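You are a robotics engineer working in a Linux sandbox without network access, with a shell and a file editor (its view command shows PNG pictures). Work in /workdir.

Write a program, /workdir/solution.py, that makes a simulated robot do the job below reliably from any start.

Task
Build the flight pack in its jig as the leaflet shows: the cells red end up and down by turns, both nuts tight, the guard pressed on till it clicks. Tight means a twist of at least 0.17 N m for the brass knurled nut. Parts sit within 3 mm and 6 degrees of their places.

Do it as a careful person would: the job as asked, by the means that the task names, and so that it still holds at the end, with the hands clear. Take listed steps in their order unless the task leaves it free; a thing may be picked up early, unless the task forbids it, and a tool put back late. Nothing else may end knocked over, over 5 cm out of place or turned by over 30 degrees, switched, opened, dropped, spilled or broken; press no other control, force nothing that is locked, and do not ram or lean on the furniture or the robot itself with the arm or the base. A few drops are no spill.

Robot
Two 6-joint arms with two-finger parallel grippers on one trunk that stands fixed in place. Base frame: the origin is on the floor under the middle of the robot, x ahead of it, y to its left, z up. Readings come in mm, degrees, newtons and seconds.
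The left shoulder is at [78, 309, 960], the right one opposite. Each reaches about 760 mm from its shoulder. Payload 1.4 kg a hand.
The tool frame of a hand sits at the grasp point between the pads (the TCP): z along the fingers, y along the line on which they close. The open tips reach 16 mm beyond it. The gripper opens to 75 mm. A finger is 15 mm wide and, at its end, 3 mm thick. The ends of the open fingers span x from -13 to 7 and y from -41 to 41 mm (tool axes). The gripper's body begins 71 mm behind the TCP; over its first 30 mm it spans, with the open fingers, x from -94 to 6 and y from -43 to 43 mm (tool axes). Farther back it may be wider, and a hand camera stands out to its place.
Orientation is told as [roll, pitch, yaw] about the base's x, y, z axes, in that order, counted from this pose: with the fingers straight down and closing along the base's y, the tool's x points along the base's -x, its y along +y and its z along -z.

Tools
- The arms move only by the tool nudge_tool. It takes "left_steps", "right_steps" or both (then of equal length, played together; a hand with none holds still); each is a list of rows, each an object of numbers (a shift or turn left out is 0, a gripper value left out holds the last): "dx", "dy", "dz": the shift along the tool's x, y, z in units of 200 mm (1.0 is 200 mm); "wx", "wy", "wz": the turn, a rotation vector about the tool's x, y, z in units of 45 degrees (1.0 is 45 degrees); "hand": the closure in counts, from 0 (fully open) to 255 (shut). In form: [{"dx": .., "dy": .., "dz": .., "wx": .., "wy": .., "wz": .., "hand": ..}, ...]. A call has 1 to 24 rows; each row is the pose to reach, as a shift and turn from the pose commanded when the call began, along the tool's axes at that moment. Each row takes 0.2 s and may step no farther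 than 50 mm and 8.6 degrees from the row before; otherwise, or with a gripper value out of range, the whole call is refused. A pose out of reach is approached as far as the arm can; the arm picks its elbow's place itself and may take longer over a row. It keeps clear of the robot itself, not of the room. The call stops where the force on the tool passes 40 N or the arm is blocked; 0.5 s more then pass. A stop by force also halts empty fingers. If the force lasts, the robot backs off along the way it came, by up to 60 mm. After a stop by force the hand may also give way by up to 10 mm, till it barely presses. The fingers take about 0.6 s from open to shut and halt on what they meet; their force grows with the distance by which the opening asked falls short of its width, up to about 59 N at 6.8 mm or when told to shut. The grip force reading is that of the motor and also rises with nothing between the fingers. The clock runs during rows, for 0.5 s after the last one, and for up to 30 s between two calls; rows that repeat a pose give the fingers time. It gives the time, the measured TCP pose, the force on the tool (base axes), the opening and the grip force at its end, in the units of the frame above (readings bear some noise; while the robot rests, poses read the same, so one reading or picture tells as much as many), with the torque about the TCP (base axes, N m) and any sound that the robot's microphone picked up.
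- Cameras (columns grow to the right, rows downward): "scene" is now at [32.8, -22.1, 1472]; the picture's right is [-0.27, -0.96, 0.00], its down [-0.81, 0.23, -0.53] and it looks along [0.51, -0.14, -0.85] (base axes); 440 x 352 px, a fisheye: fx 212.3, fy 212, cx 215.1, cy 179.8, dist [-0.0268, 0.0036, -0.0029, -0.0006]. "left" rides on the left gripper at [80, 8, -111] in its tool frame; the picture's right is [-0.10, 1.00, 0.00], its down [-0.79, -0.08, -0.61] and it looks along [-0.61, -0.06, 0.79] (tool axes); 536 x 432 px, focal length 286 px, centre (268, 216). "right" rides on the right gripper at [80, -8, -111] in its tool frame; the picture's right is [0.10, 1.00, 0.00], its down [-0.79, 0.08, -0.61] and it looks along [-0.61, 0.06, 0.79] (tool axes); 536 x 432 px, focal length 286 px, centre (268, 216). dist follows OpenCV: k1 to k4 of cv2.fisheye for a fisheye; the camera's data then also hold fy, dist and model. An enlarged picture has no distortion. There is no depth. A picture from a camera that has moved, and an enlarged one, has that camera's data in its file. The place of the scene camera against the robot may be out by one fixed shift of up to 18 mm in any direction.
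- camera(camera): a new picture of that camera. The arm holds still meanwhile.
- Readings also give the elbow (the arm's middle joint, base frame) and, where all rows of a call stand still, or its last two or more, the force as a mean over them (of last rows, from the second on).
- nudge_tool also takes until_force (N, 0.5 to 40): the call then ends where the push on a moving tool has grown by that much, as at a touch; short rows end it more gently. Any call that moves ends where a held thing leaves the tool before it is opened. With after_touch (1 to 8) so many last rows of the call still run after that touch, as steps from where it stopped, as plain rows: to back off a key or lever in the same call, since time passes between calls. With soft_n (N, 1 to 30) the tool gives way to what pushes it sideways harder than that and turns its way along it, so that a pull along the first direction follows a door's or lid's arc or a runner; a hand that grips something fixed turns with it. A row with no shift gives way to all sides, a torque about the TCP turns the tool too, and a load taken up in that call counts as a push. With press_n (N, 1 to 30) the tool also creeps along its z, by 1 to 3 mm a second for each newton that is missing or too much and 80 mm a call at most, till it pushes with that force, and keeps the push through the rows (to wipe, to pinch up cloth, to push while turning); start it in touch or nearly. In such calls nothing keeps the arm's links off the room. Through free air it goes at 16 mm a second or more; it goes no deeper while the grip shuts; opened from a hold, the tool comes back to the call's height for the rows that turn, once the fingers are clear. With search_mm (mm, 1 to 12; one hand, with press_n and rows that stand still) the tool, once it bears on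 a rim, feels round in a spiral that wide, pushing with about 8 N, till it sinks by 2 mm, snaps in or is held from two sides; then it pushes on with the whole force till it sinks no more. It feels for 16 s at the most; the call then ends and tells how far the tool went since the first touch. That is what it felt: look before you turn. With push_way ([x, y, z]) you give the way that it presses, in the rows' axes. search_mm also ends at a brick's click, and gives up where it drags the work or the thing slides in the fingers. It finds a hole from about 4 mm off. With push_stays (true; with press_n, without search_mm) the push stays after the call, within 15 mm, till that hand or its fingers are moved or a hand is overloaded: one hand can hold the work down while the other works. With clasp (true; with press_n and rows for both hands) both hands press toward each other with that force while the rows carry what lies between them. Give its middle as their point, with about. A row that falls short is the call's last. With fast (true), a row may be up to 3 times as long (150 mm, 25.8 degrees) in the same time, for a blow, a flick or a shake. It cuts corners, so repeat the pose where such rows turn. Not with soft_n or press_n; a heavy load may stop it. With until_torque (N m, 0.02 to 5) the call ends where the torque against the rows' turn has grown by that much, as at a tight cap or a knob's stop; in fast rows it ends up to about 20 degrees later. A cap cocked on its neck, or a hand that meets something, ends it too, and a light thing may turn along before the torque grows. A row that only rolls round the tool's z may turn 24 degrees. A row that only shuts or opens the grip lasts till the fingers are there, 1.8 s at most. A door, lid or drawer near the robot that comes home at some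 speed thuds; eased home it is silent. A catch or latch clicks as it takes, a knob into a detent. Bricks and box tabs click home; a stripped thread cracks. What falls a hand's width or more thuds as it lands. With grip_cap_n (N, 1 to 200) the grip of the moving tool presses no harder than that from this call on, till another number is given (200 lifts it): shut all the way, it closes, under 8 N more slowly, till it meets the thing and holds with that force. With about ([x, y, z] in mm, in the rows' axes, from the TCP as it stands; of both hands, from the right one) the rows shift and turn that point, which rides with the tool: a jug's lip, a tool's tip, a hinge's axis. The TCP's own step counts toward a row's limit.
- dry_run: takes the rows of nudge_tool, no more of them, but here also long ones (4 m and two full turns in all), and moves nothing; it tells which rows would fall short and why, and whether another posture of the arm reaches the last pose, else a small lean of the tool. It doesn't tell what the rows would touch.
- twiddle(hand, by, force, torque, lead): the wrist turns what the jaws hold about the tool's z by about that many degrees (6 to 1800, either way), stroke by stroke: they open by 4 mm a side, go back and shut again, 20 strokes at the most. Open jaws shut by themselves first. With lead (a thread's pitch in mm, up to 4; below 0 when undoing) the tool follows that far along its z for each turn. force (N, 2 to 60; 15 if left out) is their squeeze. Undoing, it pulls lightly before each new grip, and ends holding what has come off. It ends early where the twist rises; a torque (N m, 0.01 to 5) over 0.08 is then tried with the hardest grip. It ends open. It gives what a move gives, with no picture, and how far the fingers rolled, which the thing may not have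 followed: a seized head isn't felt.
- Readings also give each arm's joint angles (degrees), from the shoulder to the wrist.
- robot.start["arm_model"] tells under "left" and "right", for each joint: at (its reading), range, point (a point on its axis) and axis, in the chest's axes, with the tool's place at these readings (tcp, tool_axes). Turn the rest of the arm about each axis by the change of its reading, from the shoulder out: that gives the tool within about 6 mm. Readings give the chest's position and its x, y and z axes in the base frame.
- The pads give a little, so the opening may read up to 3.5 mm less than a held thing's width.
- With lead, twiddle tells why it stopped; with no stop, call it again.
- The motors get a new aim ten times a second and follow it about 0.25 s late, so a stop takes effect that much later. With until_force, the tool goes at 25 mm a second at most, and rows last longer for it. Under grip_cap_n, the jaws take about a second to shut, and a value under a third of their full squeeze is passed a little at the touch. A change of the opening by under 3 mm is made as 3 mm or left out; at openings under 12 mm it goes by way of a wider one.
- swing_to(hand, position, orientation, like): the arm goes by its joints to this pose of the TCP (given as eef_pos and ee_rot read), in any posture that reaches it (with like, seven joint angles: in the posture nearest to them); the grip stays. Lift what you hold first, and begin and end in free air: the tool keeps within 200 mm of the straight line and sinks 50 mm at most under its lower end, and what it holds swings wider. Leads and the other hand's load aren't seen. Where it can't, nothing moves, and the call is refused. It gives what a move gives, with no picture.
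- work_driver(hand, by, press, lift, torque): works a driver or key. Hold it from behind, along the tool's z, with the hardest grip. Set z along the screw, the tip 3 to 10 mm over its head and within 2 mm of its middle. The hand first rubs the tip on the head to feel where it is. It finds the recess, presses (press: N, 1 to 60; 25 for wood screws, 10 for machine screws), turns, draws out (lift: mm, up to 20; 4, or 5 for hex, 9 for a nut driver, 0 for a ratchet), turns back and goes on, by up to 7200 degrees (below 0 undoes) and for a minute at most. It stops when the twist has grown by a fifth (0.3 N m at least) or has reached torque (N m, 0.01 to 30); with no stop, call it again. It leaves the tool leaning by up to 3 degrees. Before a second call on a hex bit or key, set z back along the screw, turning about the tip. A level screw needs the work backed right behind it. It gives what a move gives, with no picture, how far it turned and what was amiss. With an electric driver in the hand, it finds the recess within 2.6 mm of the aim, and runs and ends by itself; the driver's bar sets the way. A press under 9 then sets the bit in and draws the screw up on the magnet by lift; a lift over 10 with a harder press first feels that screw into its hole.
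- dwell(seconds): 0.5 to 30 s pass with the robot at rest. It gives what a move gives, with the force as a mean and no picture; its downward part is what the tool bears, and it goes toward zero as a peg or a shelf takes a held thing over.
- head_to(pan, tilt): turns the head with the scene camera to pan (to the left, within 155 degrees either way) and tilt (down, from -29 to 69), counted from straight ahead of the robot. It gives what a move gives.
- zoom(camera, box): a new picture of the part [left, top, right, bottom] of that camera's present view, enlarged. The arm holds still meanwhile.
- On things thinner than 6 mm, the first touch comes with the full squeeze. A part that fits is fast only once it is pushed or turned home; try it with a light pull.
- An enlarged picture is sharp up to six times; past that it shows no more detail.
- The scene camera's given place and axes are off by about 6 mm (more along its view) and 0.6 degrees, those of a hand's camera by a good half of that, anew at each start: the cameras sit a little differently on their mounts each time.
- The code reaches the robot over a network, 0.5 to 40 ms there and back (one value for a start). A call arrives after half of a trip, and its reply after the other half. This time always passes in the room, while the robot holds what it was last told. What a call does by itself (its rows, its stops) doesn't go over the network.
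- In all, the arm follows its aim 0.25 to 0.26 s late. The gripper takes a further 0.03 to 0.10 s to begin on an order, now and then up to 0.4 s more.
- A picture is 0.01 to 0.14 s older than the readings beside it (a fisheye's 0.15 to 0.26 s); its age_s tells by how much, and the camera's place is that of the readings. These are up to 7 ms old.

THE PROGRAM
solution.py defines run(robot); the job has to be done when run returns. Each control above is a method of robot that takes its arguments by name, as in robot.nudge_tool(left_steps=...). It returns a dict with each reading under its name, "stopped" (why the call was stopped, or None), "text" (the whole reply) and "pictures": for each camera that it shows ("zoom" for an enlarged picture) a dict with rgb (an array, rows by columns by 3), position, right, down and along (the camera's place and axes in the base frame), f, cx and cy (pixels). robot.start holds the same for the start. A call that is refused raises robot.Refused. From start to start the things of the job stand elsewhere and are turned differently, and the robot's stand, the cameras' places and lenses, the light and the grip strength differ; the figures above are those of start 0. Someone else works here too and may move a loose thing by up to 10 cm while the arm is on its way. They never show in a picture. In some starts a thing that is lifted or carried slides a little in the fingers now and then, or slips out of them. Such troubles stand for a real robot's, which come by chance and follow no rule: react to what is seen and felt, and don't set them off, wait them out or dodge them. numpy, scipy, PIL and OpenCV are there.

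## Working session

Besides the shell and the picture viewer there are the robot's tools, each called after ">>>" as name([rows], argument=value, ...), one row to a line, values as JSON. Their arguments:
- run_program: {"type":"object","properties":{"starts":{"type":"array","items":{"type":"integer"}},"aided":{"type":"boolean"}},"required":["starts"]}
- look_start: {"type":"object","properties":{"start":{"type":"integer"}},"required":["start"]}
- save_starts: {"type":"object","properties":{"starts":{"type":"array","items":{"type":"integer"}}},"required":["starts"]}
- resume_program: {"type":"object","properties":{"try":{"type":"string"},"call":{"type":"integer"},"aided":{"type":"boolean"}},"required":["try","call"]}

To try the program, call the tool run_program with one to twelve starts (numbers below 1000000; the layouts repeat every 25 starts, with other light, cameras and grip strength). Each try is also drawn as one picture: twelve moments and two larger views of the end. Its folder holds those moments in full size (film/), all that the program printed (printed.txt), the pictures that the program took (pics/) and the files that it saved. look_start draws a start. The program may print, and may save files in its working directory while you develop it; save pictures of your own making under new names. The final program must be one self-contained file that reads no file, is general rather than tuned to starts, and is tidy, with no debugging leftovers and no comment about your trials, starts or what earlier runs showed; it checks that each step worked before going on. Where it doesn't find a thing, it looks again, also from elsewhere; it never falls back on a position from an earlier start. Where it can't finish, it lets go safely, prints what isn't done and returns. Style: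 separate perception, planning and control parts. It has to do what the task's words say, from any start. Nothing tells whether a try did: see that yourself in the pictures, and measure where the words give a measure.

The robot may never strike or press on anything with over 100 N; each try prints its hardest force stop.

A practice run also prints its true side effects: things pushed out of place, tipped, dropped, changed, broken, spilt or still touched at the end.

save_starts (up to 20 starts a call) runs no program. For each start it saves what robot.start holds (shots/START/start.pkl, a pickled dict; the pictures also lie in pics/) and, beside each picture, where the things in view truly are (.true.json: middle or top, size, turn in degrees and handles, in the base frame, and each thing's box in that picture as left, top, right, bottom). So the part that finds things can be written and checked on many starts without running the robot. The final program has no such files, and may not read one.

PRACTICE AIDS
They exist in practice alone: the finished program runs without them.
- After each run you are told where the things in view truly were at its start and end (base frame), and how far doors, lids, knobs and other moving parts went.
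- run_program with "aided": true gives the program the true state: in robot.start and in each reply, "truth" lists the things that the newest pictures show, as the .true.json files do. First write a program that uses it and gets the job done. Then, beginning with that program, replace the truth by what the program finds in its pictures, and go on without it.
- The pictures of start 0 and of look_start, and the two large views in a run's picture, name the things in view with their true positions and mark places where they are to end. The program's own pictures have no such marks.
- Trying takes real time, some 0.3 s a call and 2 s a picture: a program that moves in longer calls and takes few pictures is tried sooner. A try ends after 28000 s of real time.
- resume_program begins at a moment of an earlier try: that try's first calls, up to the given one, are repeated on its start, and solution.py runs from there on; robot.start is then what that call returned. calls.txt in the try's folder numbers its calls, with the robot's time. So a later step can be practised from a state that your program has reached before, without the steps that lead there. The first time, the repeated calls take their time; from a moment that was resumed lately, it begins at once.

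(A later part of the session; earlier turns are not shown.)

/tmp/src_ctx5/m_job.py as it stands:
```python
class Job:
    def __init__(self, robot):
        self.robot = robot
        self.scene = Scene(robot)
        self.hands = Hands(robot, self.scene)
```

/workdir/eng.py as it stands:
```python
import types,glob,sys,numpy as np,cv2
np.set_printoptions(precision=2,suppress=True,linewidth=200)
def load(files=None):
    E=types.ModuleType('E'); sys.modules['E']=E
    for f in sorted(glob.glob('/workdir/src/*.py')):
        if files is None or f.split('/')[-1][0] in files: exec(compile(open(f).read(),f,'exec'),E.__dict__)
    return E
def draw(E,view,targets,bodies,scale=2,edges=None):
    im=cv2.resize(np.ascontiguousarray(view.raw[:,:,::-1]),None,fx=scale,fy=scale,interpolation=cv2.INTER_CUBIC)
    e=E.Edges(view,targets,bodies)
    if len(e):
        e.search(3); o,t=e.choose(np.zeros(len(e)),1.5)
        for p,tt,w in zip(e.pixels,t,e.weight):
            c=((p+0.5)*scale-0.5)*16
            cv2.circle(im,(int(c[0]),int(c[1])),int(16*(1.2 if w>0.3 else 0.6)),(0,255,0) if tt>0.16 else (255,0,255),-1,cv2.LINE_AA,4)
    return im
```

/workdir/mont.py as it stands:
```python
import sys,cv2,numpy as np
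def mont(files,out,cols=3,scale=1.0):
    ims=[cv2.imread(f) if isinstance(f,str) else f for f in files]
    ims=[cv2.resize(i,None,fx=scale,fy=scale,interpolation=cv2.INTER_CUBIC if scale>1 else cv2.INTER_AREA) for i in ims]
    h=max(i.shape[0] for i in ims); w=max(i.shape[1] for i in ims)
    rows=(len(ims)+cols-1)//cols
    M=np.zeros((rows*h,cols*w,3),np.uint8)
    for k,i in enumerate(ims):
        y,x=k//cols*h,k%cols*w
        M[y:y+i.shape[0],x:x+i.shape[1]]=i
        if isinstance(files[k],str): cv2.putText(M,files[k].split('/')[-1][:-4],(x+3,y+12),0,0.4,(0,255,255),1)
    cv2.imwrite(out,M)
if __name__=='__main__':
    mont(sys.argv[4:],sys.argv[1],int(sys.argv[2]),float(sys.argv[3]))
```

```bash
cd /workdir; cat src/k_arm.py src/m_job.py
```

```text
# ======================================================================================
# Control
# ======================================================================================

class Slip(Trouble):
    """The fingers lost their hold."""


class Stall(Trouble):
    """The twist against a turn has grown to the limit that was set."""


def closure(opening):
    return int(np.clip(round(255 * (1 - opening / FULL_OPENING)), 0, 255))


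class ArmErrors:
    """Learns from the pictures how the tool's true pose differs from the one that the motors tell.

    It is a Gaussian process over postures: a misplaced base, joint offsets that vary smoothly, and a local rest.
    """

    BASE = spread((12, 12, 4), (0.3, 0.3, 0.7)) ** 2
    JOINT_OFFSET = (np.array([0.6, 0.8, 0.8, 1.8, 1.8, 1.8]) * DEG) ** 2
    JOINT_CHANGE = (np.array([0.15, 0.3, 0.3, 0.5, 0.5, 0.5]) * DEG) ** 2
    LOCAL = spread(0.7, 0.25) ** 2
    PIVOT = np.array([500.0, 0.0, TABLE_Z])

    def __init__(self, kin):
        self.kin, self.samples = kin, []
        self.base_shift = np.zeros(3)

    def features(self, q):
        lever = skew(self.kin.forward(q)[:3, 3] - self.PIVOT)
        return np.block([[np.eye(3), -lever], [np.zeros((3, 3)), np.eye(3)]]), self.kin.jacobian(q)

    def kernel(self, a, b):
        (qa, na, base_a, joints_a), (qb, nb, base_b, joints_b) = a, b
        apart = ((qa[:, None] - qb) ** 2).sum(-1)
        joints = self.JOINT_OFFSET + self.JOINT_CHANGE * np.exp(-apart / (2 * 0.7 ** 2))[..., None]
        local = np.exp(-np.sqrt(apart) / 0.3 - np.abs(na[:, None] - nb) / 6)
        out = (np.einsum('aik,k,bjk->aibj', base_a, self.BASE, base_b, optimize=True)
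               + np.einsum('aik,abk,bjk->aibj', joints_a, joints, joints_b, optimize=True)
               + np.einsum('ab,ij->aibj', local, np.diag(self.LOCAL)))
        return out.reshape(6 * len(qa), -1)

    def add(self, q, error, covariance):
        number = self.samples[-1][1] + 1 if self.samples else 0
        self.samples.append((q, number, *self.features(q), error, covariance))
        if len(self.samples) > 45:
            postures = np.array([sample[0] for sample in self.samples])
            nearest = [np.linalg.norm(postures[k + 1:] - postures[k], axis=1).min() for k in range(len(postures) - 6)]
            del self.samples[int(np.argmin(nearest))]
        *self.inputs, errors, noises = map(np.array, zip(*self.samples))
        self.precision = np.linalg.inv(self.kernel(self.inputs, self.inputs) + block_diag(*noises))
        self.weights = self.precision @ errors.ravel()
        self.base_shift = (self.BASE * (self.inputs[2].reshape(-1, 6).T @ self.weights))[:3]

    def predict(self, q):
        """The expected error at a posture, and its covariance."""
        number = self.samples[-1][1] + 0.3 if self.samples else 0
        here = [np.array([item]) for item in (q, number, *self.features(q))]
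        own = self.kernel(here, here)
        if not self.samples:
            return np.zeros(6), own
        link = self.kernel(here, self.inputs)
        return link @ self.weights, own - link @ self.precision @ link.T


class Arm:
    """One arm with its gripper and camera. It moves by joint angles and allows for the joints' friction."""

    FRICTION = np.array([0.38, 1.4, 0.55, 0.52, 0.55, 0.6]) * DEG
    SCATTER = np.array([0.08, 0.25, 0.15, 0.1, 0.1, 0.2]) * DEG
    STIFFNESS = np.array([80, 80, 80, 10, 10, 10]) * 1000.0
    SHOULDER = np.eye(6)[1]
    ROW_SPAN = np.array([3.6, 3.6, 4.5, 6.0, 6.0, 7.0]) * DEG

    def __init__(self, robot, side):
        self.robot, self.side = robot, side
        self.kin = Kinematics(robot.start, side)
        self.errors = ArmErrors(self.kin)
        self.tool = Frame(np.eye(4))
        self.jaws = {sign: Frame(np.eye(4), self.tool) for sign in (-1, 1)}
        self.fingers = [Body('finger', hull, np.eye(4), self.jaws[sign])
                        for sign in (-1, 1) for hull in FINGER_HULLS[sign]]
        self.bodies = self.fingers + [Body('palm', hull, np.eye(4), self.tool) for hull in PALM_HULLS]
        self.held, self.parked, self.shut, self.clicks = None, False, False, 0
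        self.lags = np.array([-self.FRICTION, self.FRICTION])
        self.take_readings(robot.start)
        self.command = self.read
        self.camera = Frame(inverse(self.read) @ camera_pose(robot.start['pictures'][side]), self.tool)
        sign = 1 if side == 'left' else -1
        self.park_posture = self.kin.exact(pose((200, 480 * sign, 980), rot(UP * sign * 45 * DEG) @ FINGERS_DOWN))

    def reading(self, name):
        return self.reply[f'{self.side}_{name}']

    def take_readings(self, reply):
        self.reply = reply
        axes = Rotation.from_euler('xyz', self.reading('ee_rot'), degrees=True).as_matrix() @ FINGERS_DOWN
        angles = np.array(self.reading('joint angles'))[MOVING_JOINTS] * DEG
        self.q = self.kin.fused(angles, pose(self.reading('eef_pos'), axes))
        self.read = self.kin.forward(self.q)
        self.opening = self.reading('width')
        self.clicks += bool(re.search('heard.*(snap|click)', reply['text']))
        self.tool.local = displaced(self.read, self.error_at(self.q))
        for sign, jaw in self.jaws.items():
            jaw.local = pose((0, sign * self.opening / 2, 0))

    def error_at(self, q):
        return self.errors.predict(q)[0]

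    def true_tool(self, q):
        return displaced(self.kin.forward(q), self.error_at(q))

    def posture_for(self, tool):
        """The joint readings at which the tool truly has that pose."""
        q = self.q if np.abs(self.kin.solve(tool)[0] - self.q).max() < 0.2 else self.kin.solve(tool)[0]
        for _ in range(3):
            q = self.kin.exact(displaced(tool, -self.error_at(q)))
        return q

    def nudge(self, rows, **options):
        self.parked = False
        self.shut = rows[-1]['hand'] == closure(0) if 'hand' in rows[-1] else self.shut
        self.take_readings(self.robot.nudge_tool(**{f'{self.side}_steps': rows}, **options))
        stop = self.reply['stopped']
        if stop:
            self.command = self.read
            raise Slip(stop) if 'left the tool' in stop else Stall(stop) if 'torque' in stop else Trouble(stop)

    def send(self, postures, opening=None, **options):
        """Commands these joint angles, one row each."""
        aims = [self.kin.forward(q) for q in postures]
        poses = []
        for before, after in zip([self.command] + aims, aims):
            twist = twist_between(before, after)
            count = int(max(np.linalg.norm(twist[:3]) / 48, np.linalg.norm(twist[3:]) / (8.2 * DEG))) + 1
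            poses += [blend(before, after, (k + 1) / count) for k in range(count)]
        for first in range(0, len(poses), 24):
            rows = []
            for aim in poses[first:first + 24]:
                values = twist_between(self.command, aim) / np.repeat([200, 45 * DEG], 3)
                rows.append(dict(zip(('dx', 'dy', 'dz', 'wx', 'wy', 'wz'), map(float, values))))
                if opening is not None:
                    rows[-1]['hand'] = closure(opening)
            self.nudge(rows, **options)
            self.command = aim

    def anchor(self):
        """Makes the present pose the commanded one."""
        self.command = self.read
        self.take_readings(self.robot.swing_to(hand=self.side, position=self.reading('eef_pos'),
                                               orientation=self.reading('ee_rot'), like=self.reading('joint angles')))

    def wait(self, seconds):
        self.take_readings(self.robot.dwell(seconds=seconds))

    def lead(self, way):
        """How far commands must lie from the readings for joints that move down (-1), rest (0) or move up (1)."""
        return self.lags.mean(0) + way * (self.lags[1] - self.lags[0]) / 2

    def finish(self, commands, goal, way, opening=None):
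        """Sends commands that end at a goal and then rest there, and learns what each joint trails.

        The robot ignores very small steps, so the last rows waver within the friction of the shoulder.
        """
        before, aim, rest = self.q, goal + self.lead(way), goal + self.lead(0)
        waver = self.SHOULDER * 0.5 * DEG
        ramp = [aim - way * waver * 2, aim - way * waver] if way[1] else [aim + waver, aim - waver]
        self.send([*commands, *ramp, aim, *[aim] * int(2 * abs(way[1])), rest + waver, rest], opening)
        gain = np.where(np.abs(self.q - before) < 0.07 * DEG, 0.8, 0.5)
        change = np.clip((goal - self.q) * gain, -0.3 * self.FRICTION, 0.3 * self.FRICTION)
        self.lags += change * [way < 0, way > 0]
        self.lags = np.clip(self.lags, np.outer([-1.9, 0.3], self.FRICTION), np.outer([-0.3, 1.9], self.FRICTION))

    def follow(self, postures, opening=None, rest=True, **options):
        """Goes along the postures, leading each joint by what it trails in its direction of travel."""
        commands, way = [], np.zeros(6)
        path = np.array([self.q, *postures])
        for k, q in enumerate(postures):
            ahead = path[min(k + 2, len(postures))] - path[k]
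            way = np.where(np.abs(ahead) > 0.1 * DEG, np.sign(ahead), way)
            commands.append(q + self.lead(way))
        if rest:
            self.finish(commands, postures[-1], way, opening)
        else:
            self.send(commands + commands[-1:], opening, **options)

    def relax(self):
        self.send([self.q + self.lead(0) + self.SHOULDER * waver * DEG for waver in (0.5, 0)])

    def trim(self, change):
        """Turns some joints by a little and leaves the others at rest."""
        self.finish([], self.q + change, np.sign(change))

    def push(self, point, force, rows=5):
        """Commands the joints so far past their places that they push a point straight down with that force."""
        lever = point - self.tool.world[:3, 3]
        wrench = np.r_[-UP, np.cross(lever, -UP)] * force
        goal = self.q + (self.kin.jacobian(self.q).T @ wrench) / self.STIFFNESS
        start = self.kin.exact(self.command)
        self.send([start + (goal - start) * min(1, (k + 1) / rows) for k in range(rows + 2)])

    def best_trim(self, miss, slopes):
        """The change of few joints that is likely to leave the least of a miss; each one that moves adds scatter."""
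        options = []
        for moving in map(np.array, box_points(*[(False, True)] * 6)[1:]):
            j = slopes[:, moving]
            step = -np.linalg.solve(j.T @ j + np.eye(moving.sum()) / (3 * DEG) ** 2, j.T @ miss)
            change = np.zeros(6)
            change[moving] = step
            left = ((miss + j @ step) ** 2).sum() + ((j * self.SCATTER[moving]) ** 2).sum()
            options.append((left + (step ** 2).sum() / (3 * DEG) ** 2, change))
        return min(options, key=lambda option: option[0])[1]

    def slopes(self, measure):
        """A measure of the tool's true pose, and how it changes with each joint."""
        tool = self.tool.world
        value = measure(tool)
        moves = self.kin.jacobian(self.q).T * 1e-4
        return value, np.array([(measure(displaced(tool, move)) - value) / 1e-4 for move in moves]).T

    def travel(self, route, opening=None):
        """Goes through the postures of a route with a soft start and end."""
        corners = np.array([self.q, *route])
        marks = np.r_[0, np.cumsum(np.abs(np.diff(corners, axis=0) / self.ROW_SPAN).max(1) + 1e-6)]
        count = int(marks[-1]) + 4
        speed = np.minimum(1, np.minimum(np.arange(1, count + 1), np.arange(count, 0, -1)) / 4)
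        along = np.cumsum(speed) / speed.sum() * marks[-1]
        self.follow(list(np.array([np.interp(along, marks, column) for column in corners.T]).T), opening)
        if np.abs(self.q - route[-1]).max() > 4 * DEG:
            self.anchor()
            raise Trouble(f'the {self.side} arm did not get where it was sent')

    def line(self, tool, step=6.0):
        """Postures along the straight way to a true tool pose."""
        goal = self.kin.forward(self.posture_for(tool))
        twist = twist_between(self.read, goal)
        count = int(max(np.linalg.norm(twist[:3]) / step, np.linalg.norm(twist[3:]) / (step * 0.5 * DEG))) + 1
        return [self.kin.exact(blend(self.read, goal, (k + 1) / count)) for k in range(count)]

    def rise(self, height):
        self.follow(self.line(shifted(self.tool.world, UP * height)))

    def grip(self, opening, force=200):
        self.nudge([{'hand': closure(opening)}], grip_cap_n=force)

    def press(self, force):
        """Lets the robot creep straight down till it pushes with that force."""
        self.nudge([{'dz': 0.0}] * 15, press_n=force, push_way=[float(v) for v in -self.tool.world[2, :3]])
        self.anchor()

    def wide_view(self):
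        return View(self.robot.camera(camera=self.side)['pictures'][self.side], self.camera)

    def close_views(self, wide, points):
        """An enlarged picture of these points, or none where it would add little to the wide one."""
        box = zoom_box(wide.project(points), wide.size, wide.size[0] / 4)
        if box[2] - box[0] > 0.7 * wide.size[0]:
            return []
        return [View(self.robot.zoom(camera=self.side, box=box)['pictures']['zoom'], self.camera)]

    def tool_spread(self):
        """How well the tool's pose is known, along its own axes."""
        axes = block_diag(*[self.read[:3, :3]] * 2)
        return np.sqrt(np.diag(axes.T @ self.errors.predict(self.q)[1] @ axes))

    def learn(self, covariance):
        """Takes the tool frame's present pose as measured."""
        axes = block_diag(*[self.tool.local[:3, :3]] * 2)
        noise = axes @ covariance @ axes.T + np.diag(spread(0.15, 0.06) ** 2)
        self.errors.add(self.q, displacement(self.read, self.tool.local), noise)


class Job:
    """The steps of the leaflet, each repeated till it is seen to have worked."""

    TRIES = 16

    def __init__(self, robot):
        self.robot = robot
        self.scene = Scene(robot)
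        self.hands = Hands(robot, self.scene)
        self.planner = Planner(self.scene, self.hands.arms)
        self.filled, self.tight = {}, False

    def prepare(self):
        """Clears the head's view, finds the things, and finds out where the hands and their cameras truly are."""
        for arm in self.hands.arms:
            arm.travel([arm.park_posture])
            arm.parked = True
        self.first_of([partial(self.scene.survey, pan, tilt) for pan, tilt in ((0, 58), (12, 50), (-12, 64))])
        for arm in self.hands.arms:
            self.first_of([partial(self.calibrate, arm, bearing * DEG) for bearing in (0, 15, -15)])

    def calibrate(self, arm, bearing):
        self.hands.look_out(arm, bearing)
        self.hands.tracker.place_camera(arm)
        self.hands.tracker.place_hand(arm)

    @staticmethod
    def first_of(ways):
        for way in ways[:-1]:
            with suppress(Trouble):
                return way()
        return ways[-1]()

    def regroup(self, slot):
        """Takes the hands out of the way and finds the loose parts anew."""
        for arm in self.hands.arms:
            self.hands.back_off(arm)
        wanted = None if slot in self.filled else slot
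        self.scene.take_stock(self.scene.overview(), wanted)
        if wanted:
            self.hands.look_round(slot.name)

    def insist(self, slot, step):
        """Repeats a step on a slot till it gives a result, and regroups after each trouble."""
        for _ in range(self.TRIES):
            try:
                if self.scene.stale:
                    self.regroup(slot)
                result = step(slot)
                if result is not None:
                    return result
            except (Trouble, self.robot.Refused) as trouble:
                print(f'{slot.name}: {trouble}')
                self.scene.stale = True
        raise Trouble(f'the {slot.name} could not be finished')

    def seated_part(self, slot):
        """The loose part that fills a slot, if any; from then on it belongs to the pack."""
        base = self.scene.base_for(slot)
        for part in self.scene.loose(slot.name):
            for place in base.world @ slot.local @ spins(slot.name, 180):
                seat = Seat(part, base, place, slot)
                if slot is GUARD_SLOT:
                    home = seat.engaged and any(arm.clicks for arm in self.hands.arms)
                else:
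                    home = seat.is_within(1.8, 8 if slot in NUT_SLOTS else 4)
                if home:
                    part.attach(base)
                    part.local = part.home = seat.local
                    self.filled[slot] = part
                    return part
        return None

    def transfer(self, plan):
        arm, hands = plan.arm, self.hands
        seat = plan.slot and Seat(plan.part, self.scene.base_for(plan.slot), plan.place, plan.slot)
        hands.grasp(plan)
        if not seat:
            hands.lift(arm, plan.source.rise)
            return hands.put_down(arm, plan.place, plan.leave_opening)
        if not seat.engaged:
            hands.lift(arm, plan.source.rise)
            hands.bring(arm, seat)
            hands.engage(arm, seat)
        if plan.slot is GUARD_SLOT:
            hands.press_till_click(arm, seat)
        else:
            hands.slide_home(arm, seat)
        hands.release(arm, plan.leave_opening)
        return hands.watch(arm, seat)

    def fill(self, slot):
        """One move toward filling a slot; gives the part once it is there."""
        if not self.seated_part(slot):
            plan = self.planner.next_move(slot)
            try:
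                self.hands.pull(plan) if isinstance(plan, Pull) else self.transfer(plan)
            except Trouble:
                self.planner.distrust(plan)
                raise
        return self.filled.get(slot) or self.seated_part(slot)

    def fit_nuts(self):
        """A nut that bears on the cover alone would tip it, so the first waits just above till the second is down."""
        first, second = NUT_SLOTS
        self.insist(first, self.fill)
        self.insist(first, lambda slot: self.hands.screw(self.filled[slot], gap=1.4))
        self.insist(second, self.fill)
        for count, slot in enumerate([second, first] * 3):
            turned = self.insist(slot, lambda slot: self.hands.screw(self.filled[slot]))
            if count >= 2 and turned < 70 * DEG:
                break
        self.tight = True

    def build(self):
        self.prepare()
        for slot in (SHELL_SLOT, *CELL_SLOTS, *PLATE_SLOTS):
            self.insist(slot, self.fill)
        self.fit_nuts()
        for arm in self.hands.arms:
            arm.clicks = 0
        self.insist(GUARD_SLOT, self.fill)

    def finish(self):
        """Takes the hands clear and prints what is not done."""
        for arm in self.hands.arms if self.scene.leaflet else []:
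            for _ in range(3):
                with suppress(Trouble, self.robot.Refused):
                    self.hands.back_off(arm)
        missing = [f'{slot.name} not fitted' for slot in SLOTS if slot not in self.filled]
        missing += [] if self.tight else ['nuts not tight']
        if self.filled:
            missing += [f'{part.name} out of place' for part in self.hands.tracker.misplaced()]
        print('Not done: ' + ', '.join(missing) if missing else 'The flight pack is built.')


def run(robot):
    job = Job(robot)
    try:
        job.build()
    except (Trouble, robot.Refused) as trouble:
        print(f'Stopped: {trouble}')
    job.finish()
```

```bash
cd /workdir; cat src/l_hands.py harness.py
```

```text
class Seat(Frame):
    """One of the like-looking poses in which a part fills a slot, and how far the part is from it."""

    def __init__(self, part, base, place, slot):
        super().__init__(inverse(base.world) @ place, base)
        self.part, self.slot, self.entry = part, slot, slot.entry
        self.foot = UP * (0 if place[2, 2] > -0.5 else part.shape.high[2])
        lever, upright = part.shape.high[0], 1 / (2.5 * DEG)
        turning = lever / slot.play if SYMMETRY[part.name] else 0
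        self.weights = np.array([1 / slot.play, 1 / slot.play, 0, upright, max(lever / 3, upright), turning])

    def miss(self, place):
        """Shift and turn of the part from its seat, along the base's axes."""
        goal, axes = self.world, self.parent.world[:3, :3]
        return np.r_[(apply(place, self.foot) - apply(goal, self.foot)) @ axes,
                     rotvec(place[:3, :3] @ goal[:3, :3].T) @ axes]

    @property
    def height(self):
        return self.miss(self.part.world)[2]

    def is_within(self, height, turn_deg):
        """Whether the part is over its seat and that low; the higher end of a long one counts too."""
        miss = self.miss(self.part.world)
        level = miss[2] + max(0, abs(miss[4]) * self.part.shape.high[0] - 1.5)
        return np.hypot(*miss[:2]) < 2.5 and level < height and np.linalg.norm(miss[3:]) < turn_deg * DEG

    @property
    def engaged(self):
        return self.is_within(self.entry - 2.5, 12)

    @property
    def focus(self):
        corners = self.part.shape.corners * (1, 1, 0) + self.foot
        return np.vstack([apply(self.world, corners * (1.2, 1.5, 1)) + UP * (self.entry + z) for z in (-10, 25)])

    def tool_at(self, height):
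        return shifted(self.world, UP * height) @ inverse(self.part.local)

    def landing(self, arm):
        """The weighted miss with which the part would come down if the shoulder alone turned, and its slopes."""
        miss, slopes = arm.slopes(lambda tool: self.miss(tool @ self.part.local))
        miss[2] -= self.entry
        arc = slopes[:, 1] / slopes[2, 1]
        return self.weights * (miss - arc * miss[2]), self.weights[:, None] * (slopes - np.outer(arc, slopes[2]))


class Hands:
    """The moves that the assembly steps are made of."""

    NUT_SQUEEZE, NUT_TWIST = 30.0, 0.27

    def __init__(self, robot, scene):
        self.scene, self.tracker = scene, Tracker(scene)
        self.arms = [Arm(robot, side) for side in ('left', 'right')]
        self.random = np.random.default_rng(1)

    # Free flight

    def park(self, arm):
        if not arm.parked:
            arm.travel(plan_route(arm, Surroundings(self.scene, [arm.held]), arm.park_posture))
            arm.parked = True

    def fly(self, arm, tool, opening=None):
        for other in self.arms:
            if other is not arm:
                self.park(other)
        posture = arm.posture_for(tool)
        if arm.kin.solve(arm.kin.forward(posture))[1] < 0 or np.abs(displacement(arm.true_tool(posture), tool)).max() > 3:
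            raise Trouble(f'the {arm.side} arm cannot reach there')
        arm.travel(plan_route(arm, Surroundings(self.scene, [arm.held]), posture), opening)

    def look_out(self, arm, bearing):
        """Holds a hand high over the table, turned that far from the jig."""
        way = self.scene.jig.centre - arm.kin.base
        axes = rot(UP * (np.arctan2(way[1], way[0]) + bearing))
        spot = arm.kin.base * (1, 1, 0) + axes @ (390, 0, TABLE_Z + 190)
        self.fly(arm, pose(spot, axes @ rot((0, -10 * DEG, 0)) @ FINGERS_DOWN), FULL_OPENING)

    def look_round(self, name):
        for arm, bearing in box_points(self.arms, np.array([0, -30, 30]) * DEG):
            if self.scene.lacks(name):
                with suppress(Trouble):
                    self.look_out(arm, bearing)
                    self.tracker.look_for(arm, name)

    def steer(self, arm, tool, tolerance=1.5):
        """Brings the tool to a true pose nearby, as well as the readings can tell."""
        if np.linalg.norm(arm.tool.world[:3, 3] - tool[:3, 3]) > 4:
            arm.follow(arm.line(tool))
        weights = 1 / spread(tolerance, tolerance * 1.2)
        for _ in range(4):
            miss, slopes = arm.slopes(lambda at: weights * displacement(tool, at))
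            if np.linalg.norm(miss) < 1:
                break
            arm.trim(arm.best_trim(miss, slopes))

    # Taking and leaving

    def approach(self, arm, part, hold, rise, opening):
        """Comes down to a tool pose in the frame of a loose part, looking on the way."""
        self.fly(arm, shifted(part.world @ hold, UP * rise), opening)
        self.tracker.locate(arm, part)
        for height in (12, 0, 0):
            goal = shifted(part.world @ hold, UP * height)
            if np.linalg.norm(arm.tool.world[:3, 3] - goal[:3, 3]) > 1.8:
                self.steer(arm, goal)
                self.tracker.follow(arm, part)

    def grasp(self, plan):
        arm, part = plan.arm, plan.part
        self.approach(arm, part, plan.hold, plan.source.rise, plan.take_opening)
        arm.grip(0)
        if not -3.8 < arm.opening - plan.width < 2.5:
            raise Trouble(f'the {part.name} was missed')
        self.scene.stale |= is_propped(part) and not self.tracker.in_rack(part) and not part.lies_on(self.scene.jig)
        part.attach(arm.tool)
        arm.held = part

    def lift(self, arm, rise):
        arm.rise(rise)
        self.tracker.observe(arm, arm.held, arm.held.outline, spread(2.5, 3), head=False)

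    def release(self, arm, opening):
        arm.relax()
        arm.held.attach(None)
        arm.held = None
        arm.grip(opening)
        arm.rise(LIFT)

    def put_down(self, arm, place, opening):
        part = arm.held
        seat = Seat(part, Frame(np.eye(4)), place, ON_TABLE)
        self.fly(arm, seat.tool_at(LIFT))
        for height in (14, 6):
            with suppress(Trouble):
                self.tracker.observe(arm, part, part.outline, spread(1.5, 2))
            self.steer(arm, seat.tool_at(height), 2)
        self.swing(arm, seat, -4)
        self.release(arm, opening)
        part.local = grounded(part)
        self.tracker.locate(arm, part)

    def pull(self, plan):
        arm, part = plan.arm, plan.part
        self.approach(arm, part, inverse(part.world) @ plan.tools()[0], LIFT, 0)
        self.scene.stale = True
        arm.follow([arm.posture_for(tool) for tool in plan.tools()[1:]], rest=False)
        part.local = plan.places()[-1]
        arm.rise(LIFT)

    def back_off(self, arm):
        """Puts down what a hand still holds, or else opens it and draws it up; then parks it."""
        if arm.parked:
            return
        arm.wait(1)
        part = arm.held
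        if part is not None and arm.opening > 8:
            arm.rise(clear_rise(self.scene, part))
            with suppress(Trouble):
                self.tracker.observe(arm, part, part.outline, spread(3, 6))
            self.put_down(arm, *plan_put_down(arm, self.scene, self.random))
        else:
            if part is not None:
                part.attach(None)
                part.local, arm.held = grounded(part), None
            if arm.shut and arm.opening > 3:
                arm.relax()
                arm.grip(arm.opening + 12)
            if arm.tool.world[2, 3] < TABLE_Z + 130:
                arm.rise(LIFT)
        self.park(arm)

    # Fitting parts

    def watch(self, arm, seat):
        self.tracker.observe(arm, seat.part, seat.focus, spread(1, 1))

    def bring(self, arm, seat):
        """Carries the part to its seat and holds it just over it."""
        rise = seat.slot.rise
        self.fly(arm, seat.tool_at(rise))
        self.tracker.observe(arm, seat.part, np.vstack([seat.focus, seat.part.outline]), spread(1.5, 2))
        if Surroundings(self.scene, [seat.part]).gripper(seat.tool_at(0), arm.opening) < -1.5:
            raise Trouble(f'the {seat.part.name} sits badly in the fingers')
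        if rise > seat.entry + 25:
            self.steer(arm, seat.tool_at(rise - 4), 2)
            if not self.lower(arm, seat, seat.entry + 16):
                raise Trouble(f'the {seat.part.name} is caught above its seat')
        arm.follow(arm.line(seat.tool_at(seat.entry + 7), 4))

    def align(self, arm, seat, hover=6.5, tries=10):
        """Looks and trims the joints till the part would land in its seat."""
        for count in range(tries):
            self.watch(arm, seat)
            miss, slopes = seat.landing(arm)
            height, rise = arm.slopes(lambda tool: seat.miss(tool @ seat.part.local)[2:3] - seat.entry - hover)
            if np.linalg.norm(miss) < 0.55 * (1 + count / tries):
                return
            arm.trim(arm.best_trim(np.r_[miss, height / 7], np.vstack([slopes, rise / 7])))

    def swing(self, arm, seat, height):
        """Lowers the part with the shoulder alone, so that friction keeps the other joints as they are."""
        miss, rise = arm.slopes(lambda tool: seat.miss(tool @ seat.part.local)[2:3] - height)
        change = -arm.SHOULDER * miss[0] / rise[0, 1]
        count = int(abs(miss[0]) / 2.5) + 1
        arm.send([arm.q + arm.lead(np.sign(change)) + change * min(1, k / count) for k in range(count + 3)])

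    def lower(self, arm, seat, height, stage=14.0):
        """Takes the part straight down in short stages; tells whether it got there."""
        while seat.height > height + 4:
            start = seat.height
            aim = start - (start - height) / np.ceil((start - height) / stage)
            arm.follow(arm.line(seat.tool_at(aim), 5), rest=False)
            if seat.height > (start + aim) / 2 + 1:
                return False
        return True

    def rock(self, arm):
        """Circles with the wrist while the arm keeps pressing."""
        base = arm.kin.exact(arm.command)
        angles = np.arange(1, 13) * np.pi / 3
        circle = np.c_[np.zeros((12, 3)), np.cos(angles), np.sin(angles), np.sin(angles / 2)] * 1.8 * DEG
        arm.send([*(base + circle), base])

    def engage(self, arm, seat):
        """Sets the part into the mouth of its seat."""
        for _ in range(6):
            self.align(arm, seat)
            self.swing(arm, seat, seat.entry - 6)
            self.watch(arm, seat)
            if not seat.engaged:
                self.rock(arm)
                self.watch(arm, seat)
            if seat.engaged:
                return
            arm.follow(arm.line(seat.tool_at(seat.entry + 8)))
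        raise Trouble(f'the {seat.part.name} does not enter its seat')

    def slide_home(self, arm, seat):
        """Slides an engaged part down to its seat, rocking it where it catches; tells whether it got there."""
        for count in range(5):
            if self.lower(arm, seat, 0):
                arm.follow(arm.line(seat.tool_at(-3 - count), 3), rest=False)
                self.watch(arm, seat)
                if seat.height < 1.0 + 0.2 * count:
                    return True
            self.rock(arm)
        return False

    def press_till_click(self, arm, seat):
        """Pushes ever harder; the robot may take the push for a block and end it."""
        for force in (12, 19, 25, None):
            if not arm.clicks:
                try:
                    arm.push(seat.part.centre, force) if force else arm.press(28)
                except Slip:
                    raise
                except Trouble:
                    arm.wait(0.5)

    # Nuts

    def watch_nut(self, stroke):
        nut = stroke.nut
        focus = np.vstack([nut.outline + shift for shift in box_points((-4, 4), (-8, 8), (-6, 18))])
        self.tracker.observe(stroke.arm, nut, focus, spread((0.1, 0.1, 0.5), 0.1))
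        nut.home = shifted(nut.home, UP * (nut.local[2, 3] - nut.home[2, 3]))

    def wind(self, stroke, watch):
        """Gives a nut one stroke and comes back open; tells how far the hand turned and what stopped it."""
        arm, nut, stop = stroke.arm, stroke.nut, None
        self.steer(arm, stroke.tool(0), 2.2)
        arm.grip(0, self.NUT_SQUEEZE)
        if abs(arm.opening - 21) > 2.2:
            raise Trouble('the nut is not between the fingers')
        try:
            arm.follow([arm.posture_for(stroke.tool(angle, -1.5)) for angle in stroke.angles(stroke.span)[1:]],
                       rest=False, until_torque=self.NUT_TWIST)
        except (Slip, Stall) as trouble:
            stop = trouble
        turned = max(stroke.turned(), 0)
        nut.local = nut.home = shifted(nut.home, -UP * THREAD_PITCH * turned / (2 * np.pi))
        if watch:
            self.watch_nut(stroke)
        way_back = [(turned, 5), *((angle, 10) for angle in stroke.angles(turned)[::-1]), (0, 6), (0, 3), (0, 0.5)]
        arm.follow([arm.q] * 3 + [arm.posture_for(stroke.tool(*spot)) for spot in way_back], stroke.OPENING)
        return turned, stop

    def screw(self, nut, gap=-np.inf):
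        """Turns a nut down till it is that near the cover, or else till it is tight; tells how far it turned.

        It is tight when the twist has ended two strokes running, the second of them at once.
        """
        stroke = plan_stroke(self.arms, nut, Surroundings(self.scene, [nut]))
        self.fly(stroke.arm, stroke.tool(0, 22), stroke.OPENING)
        self.watch_nut(stroke)
        self.steer(stroke.arm, stroke.tool(0), 2.2)
        self.watch_nut(stroke)
        total, stops = 0.0, []
        for count in range(int(11 * 2 * np.pi / stroke.span)):
            tight = len(stops) >= 4 or len(stops) >= 2 and isinstance(stops[-1], Stall)
            if tight or nut.home[2, 3] < COVER_TOP + gap:
                break
            turned, stop = self.wind(stroke, watch=count % 2)
            total += turned
            stops = [] if stop is None else [*stops, stop] if turned < 35 * DEG else [stop]
        else:
            raise Trouble('the nut does not go down its thread')
        stroke.arm.rise(22)
        self.watch_nut(stroke)
        if nut.home[2, 3] > COVER_TOP + max(gap, 0) + 1.5:
            raise Trouble('the nut has stopped above the cover')
        return total
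import sys,time,pickle,copyreg,io,zlib,traceback,numpy as np,cv2
sys.path.insert(0,'/workdir')
import eng
from mont import mont
T0=time.time(); E=eng.load(); D=np.repeat([1,E.DEG],3)
np.set_printoptions(precision=1,suppress=True,linewidth=250,floatmode='fixed',sign='-')
LOG=None
def log(*a):
    global LOG
    if LOG is None: LOG=open('trace.txt','w')
    print(*[' '.join(str(x).split()).replace('[ ','[') for x in a],file=LOG,flush=True)
NM=dict(cell='lithium cell',shell='cell shell',spacer='orange spacer frame',board='green contact board',cover='blue pack cover',nut='brass knurled nut',guard='red connector guard',jig='jig')
class Robot:
    def __init__(s,robot,base=0): s.r=robot; s.n=base; s.start=robot.start; s.Refused=robot.Refused; s.last=robot.start; s.truth=robot.start.get('truth'); s.keep=None; s.t=robot.start.get('time_s',0); s.hist=[]
    def __getattr__(s,n):
        def f(**k):
            r=getattr(s.r,n)(**k); s.n+=1; s.t=r.get('time_s',s.t)
            if r.get('stopped') or 'heard' in r.get('text',''): log('!!',s.n,n,str(r.get('stopped'))[:110],[l for l in r['text'].split('\n') if 'heard' in l],r.get('left_width'),r.get('right_width'))
            if r.get('truth'): s.truth=r['truth']
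            if s.keep is not None: s.keep.append(r)
            return r
        return f
class P(pickle.Pickler):
    def persistent_id(s,o):
        if isinstance(o,Robot): return ('robot',)
        for k,v in E.SHAPES.items():
            if o is v: return ('shape',k)
        for k,v in enumerate(E.SLOTS):
            if o is v: return ('slot',k)
class U(pickle.Unpickler):
    def persistent_load(s,p): return s.robot if p[0]=='robot' else E.SHAPES[p[1]] if p[0]=='shape' else E.SLOTS[p[1]]
def dumps(obj):
    f=io.BytesIO(); P(f).dump(obj); return f.getvalue()
def loads(b,robot):
    u=U(io.BytesIO(b)); u.robot=robot; return u.load()
def save(robot,obj): open(f'ck_{robot.n:04d}.pkl','wb').write(zlib.compress(dumps(obj),1))
def load(path,robot): return loads(zlib.decompress(open(path,'rb').read()),robot)
def show(fit,name,scale=1):
    ims=[eng.draw(E,v,fit.targets,fit.bodies,scale) for v in fit.views]; mont(ims,name+'.jpg',len(ims))
def tw(a,b): return E.displacement(a,b)/D
class Replay:
    Refused=KeyError
    def __init__(s,replies): s.replies=list(replies)
    def __getattr__(s,n): return lambda **k: s.replies.pop(0)
def reload(path):
    blob,replies,truth=pickle.loads(zlib.decompress(open(path,'rb').read()))
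    return loads(blob,Replay(replies))+(truth,)
def brief(b): return '%s%s y%d t%d'%(b.name,b.centre.round().astype(int).tolist(),E.yaw_of(b.world)/E.DEG,E.tilt_of(b.world)/E.DEG)
def true_of(robot,b):
    c=[t for t in robot.truth or [] if t['name']==NM.get(b.name)]
    if not c: return ''
    t=min(c,key=lambda t:np.linalg.norm(t['centre']-b.centre)); return 'T%s y%d t%d'%([int(v) for v in t['centre']],t['yaw'],t['tilt'])
def desc(t):
    f=lambda T,o:'(l%d y%d rm%d op%d)'%(np.degrees(np.arcsin(-T[2,0])),np.degrees(np.arctan2(-T[0,1],T[1,1])),np.degrees(t.arm.kin.solve(T)[1]),o)
    if isinstance(t,E.Pull): return 'PULL %s %.1f %s %s ang %d'%(t.arm.side[0],t.cost,f(t.tools()[0],0),t.contact,round(t.angle/E.DEG))
    return '%s %s %.1f %s %s x%d'%('->' if t.slot else 'VIA %s'%(t.place[:2,3].round(),),t.arm.side[0],t.cost,f(t.source.place@t.hold,t.take_opening-t.width),f(t.place@t.hold,t.leave_opening-t.width),E.apply(t.hold,E.TIP)[0])
def trace(robot,pics=True):
    def wrap(cls,name,after=None,dump=None,before=None):
        old=getattr(cls,name)
        def f(self,*a,**k):
            n=robot.n; ctx=before(self,*a,**k) if before else None
            if dump: blob=dumps((self,a,k)); outer=robot.keep; robot.keep=[]
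            r=err=None
            try: r=old(self,*a,**k)
            except Exception as e: err=e; raise
            finally:
                if dump:
                    if err or dump(self,r,*a,**k): open('%s%04d.pkl'%(name[:4],robot.n),'wb').write(zlib.compress(pickle.dumps((blob,robot.keep,robot.truth)),1))
                    robot.keep=None if outer is None else outer+robot.keep
                if err: log(f'{name} [{n}-{robot.n}] RAISED',repr(err)[:100])
            if after: log(f'{name} [{n}-{robot.n} t{robot.t:.0f}]',*(after(self,r,ctx,*a,**k) if before else after(self,r,*a,**k)))
            return r
        setattr(cls,name,f)
    def obs(self,fit,ctx,arm,part,*a,**k):
        if pics: show(fit,'o%04d'%robot.n)
        marks=[(*fit.support(b),b.name) for b in fit.targets[1:]]; marks=[m for m in marks if m[1]>40]
        return (part.name,'sup %.2f/%d'%fit.support(part),'tool',tw(ctx[0],arm.tool.world),'part',E.twist_between(ctx[1],part.local)/D,'worst %.2f/%d %s'%min(marks) if marks else '')
    wrap(E.Tracker,'observe',obs,lambda self,fit,arm,part,*a,**k:fit.support(part)[0]<0.5,lambda self,arm,part,*a,**k:(arm.tool.world,part.local))
    tot=lambda fit:'%.2f/%d'%(lambda s:(s[0]@s[1]/s[1].sum(),s[1].sum()))(np.array([fit.support(b) for b in fit.targets]).T)
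    wrap(E.Tracker,'place_camera',lambda self,fit,ctx,arm:(tot(fit),E.twist_between(ctx,arm.camera.local)/D),before=lambda self,arm:arm.camera.local)
    wrap(E.Tracker,'place_hand',lambda self,fit,arm:(tot(fit),tw(arm.read,arm.tool.world)),lambda *a:False)
    wrap(E.Tracker,'locate',lambda self,r,arm,part:(brief(part),true_of(robot,part)))
    wrap(E.Scene,'take_stock',lambda self,r,*a:(len(self.bodies),[brief(b) for b in self.loose() if b.name!='cell' or not b.lies_on(self.rack)]))
    wrap(E.Job,'regroup',None,None)
    old_stock=E.Scene.take_stock
    sm=lambda self,r,arm,seat,*a,**k:(r if r is not None else '',seat.miss(seat.part.world)/D,'F',np.array(arm.reading('contact_force')))
    for n in('bring','swing','lower','engage','slide_home','press_till_click'): wrap(E.Hands,n,sm)
    wrap(E.Hands,'align',lambda self,r,arm,seat,*a,**k:(seat.landing(arm)[0],'h %.1f'%(seat.height-seat.entry)))
    wrap(E.Hands,'grasp',lambda self,r,plan:(plan.part.name,'w',plan.arm.opening,'miss',E.twist_between(plan.hold,E.inverse(plan.part.local))/D))
    for n in('rock','put_down','pull','back_off','look_round'): wrap(E.Hands,n,lambda *a:())
    wrap(E.Hands,'wind',lambda self,r,st,watch:('%d/%d'%(r[0]/E.DEG,st.span/E.DEG),type(r[1]).__name__,'h %.2f'%(st.nut.home[2,3]-E.COVER_TOP),'back',tw(st.tool(0),st.arm.tool.world)[:3],true_of(robot,st.nut)))
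    wrap(E.Hands,'screw',lambda self,r,nut,**k:('%d'%(r/E.DEG),'h %.2f'%(nut.home[2,3]-E.COVER_TOP)))
    wrap(E.Planner,'next_move',lambda self,r,slot:(brief(r.part),desc(r),'real %d'%(time.time()-T0)))
    old_fill,old_regroup=E.Job.fill,E.Job.regroup
    def fill(self,slot): save(robot,self); log('== fill',slot.name,E.SLOTS.index(slot),'ck',robot.n); return old_fill(self,slot)
    E.Job.fill=fill
    old_over=E.Scene.overview
    def stock(self,chart,slot=None):
        blob=dumps((self,chart.views,slot)); outer=robot.keep; robot.keep=[]
        try: return old_stock(self,chart,slot)
        finally: open('stock%04d.pkl'%robot.n,'wb').write(zlib.compress(pickle.dumps((blob,robot.keep,robot.truth)),1)); robot.keep=outer
    E.Scene.take_stock=stock
def go(robot,ck=None,stop_at=None,pics=True):
    """Runs the job, or the rest of it from a checkpoint, with a trace."""
    base=int(ck[-8:-4]) if ck else 0
    robot=Robot(robot,base); trace(robot,pics)
    J=load(ck,robot) if ck else E.Job(robot)
    if ck: J.prepare=lambda:None
    old=E.Job.insist
    def insist(self,slot,step):
        if slot is stop_at: raise E.Trouble('end of the test')
        if ck and slot in self.filled and step.__name__=='fill': return self.filled[slot]
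        return old(self,slot,step)
    E.Job.insist=insist
    if ck: del J.prepare; E.Job.prepare=lambda self:None
    try:
        try: J.build()
        except (E.Trouble,robot.Refused) as t: print('Stopped:',t)
        J.finish()
    except Exception: log(traceback.format_exc()); raise
    robot.camera(camera='scene'); log('end',robot.n,robot.t,'real',time.time()-T0); print('calls',robot.n,'t',robot.t,'real %d'%(time.time()-T0))
```

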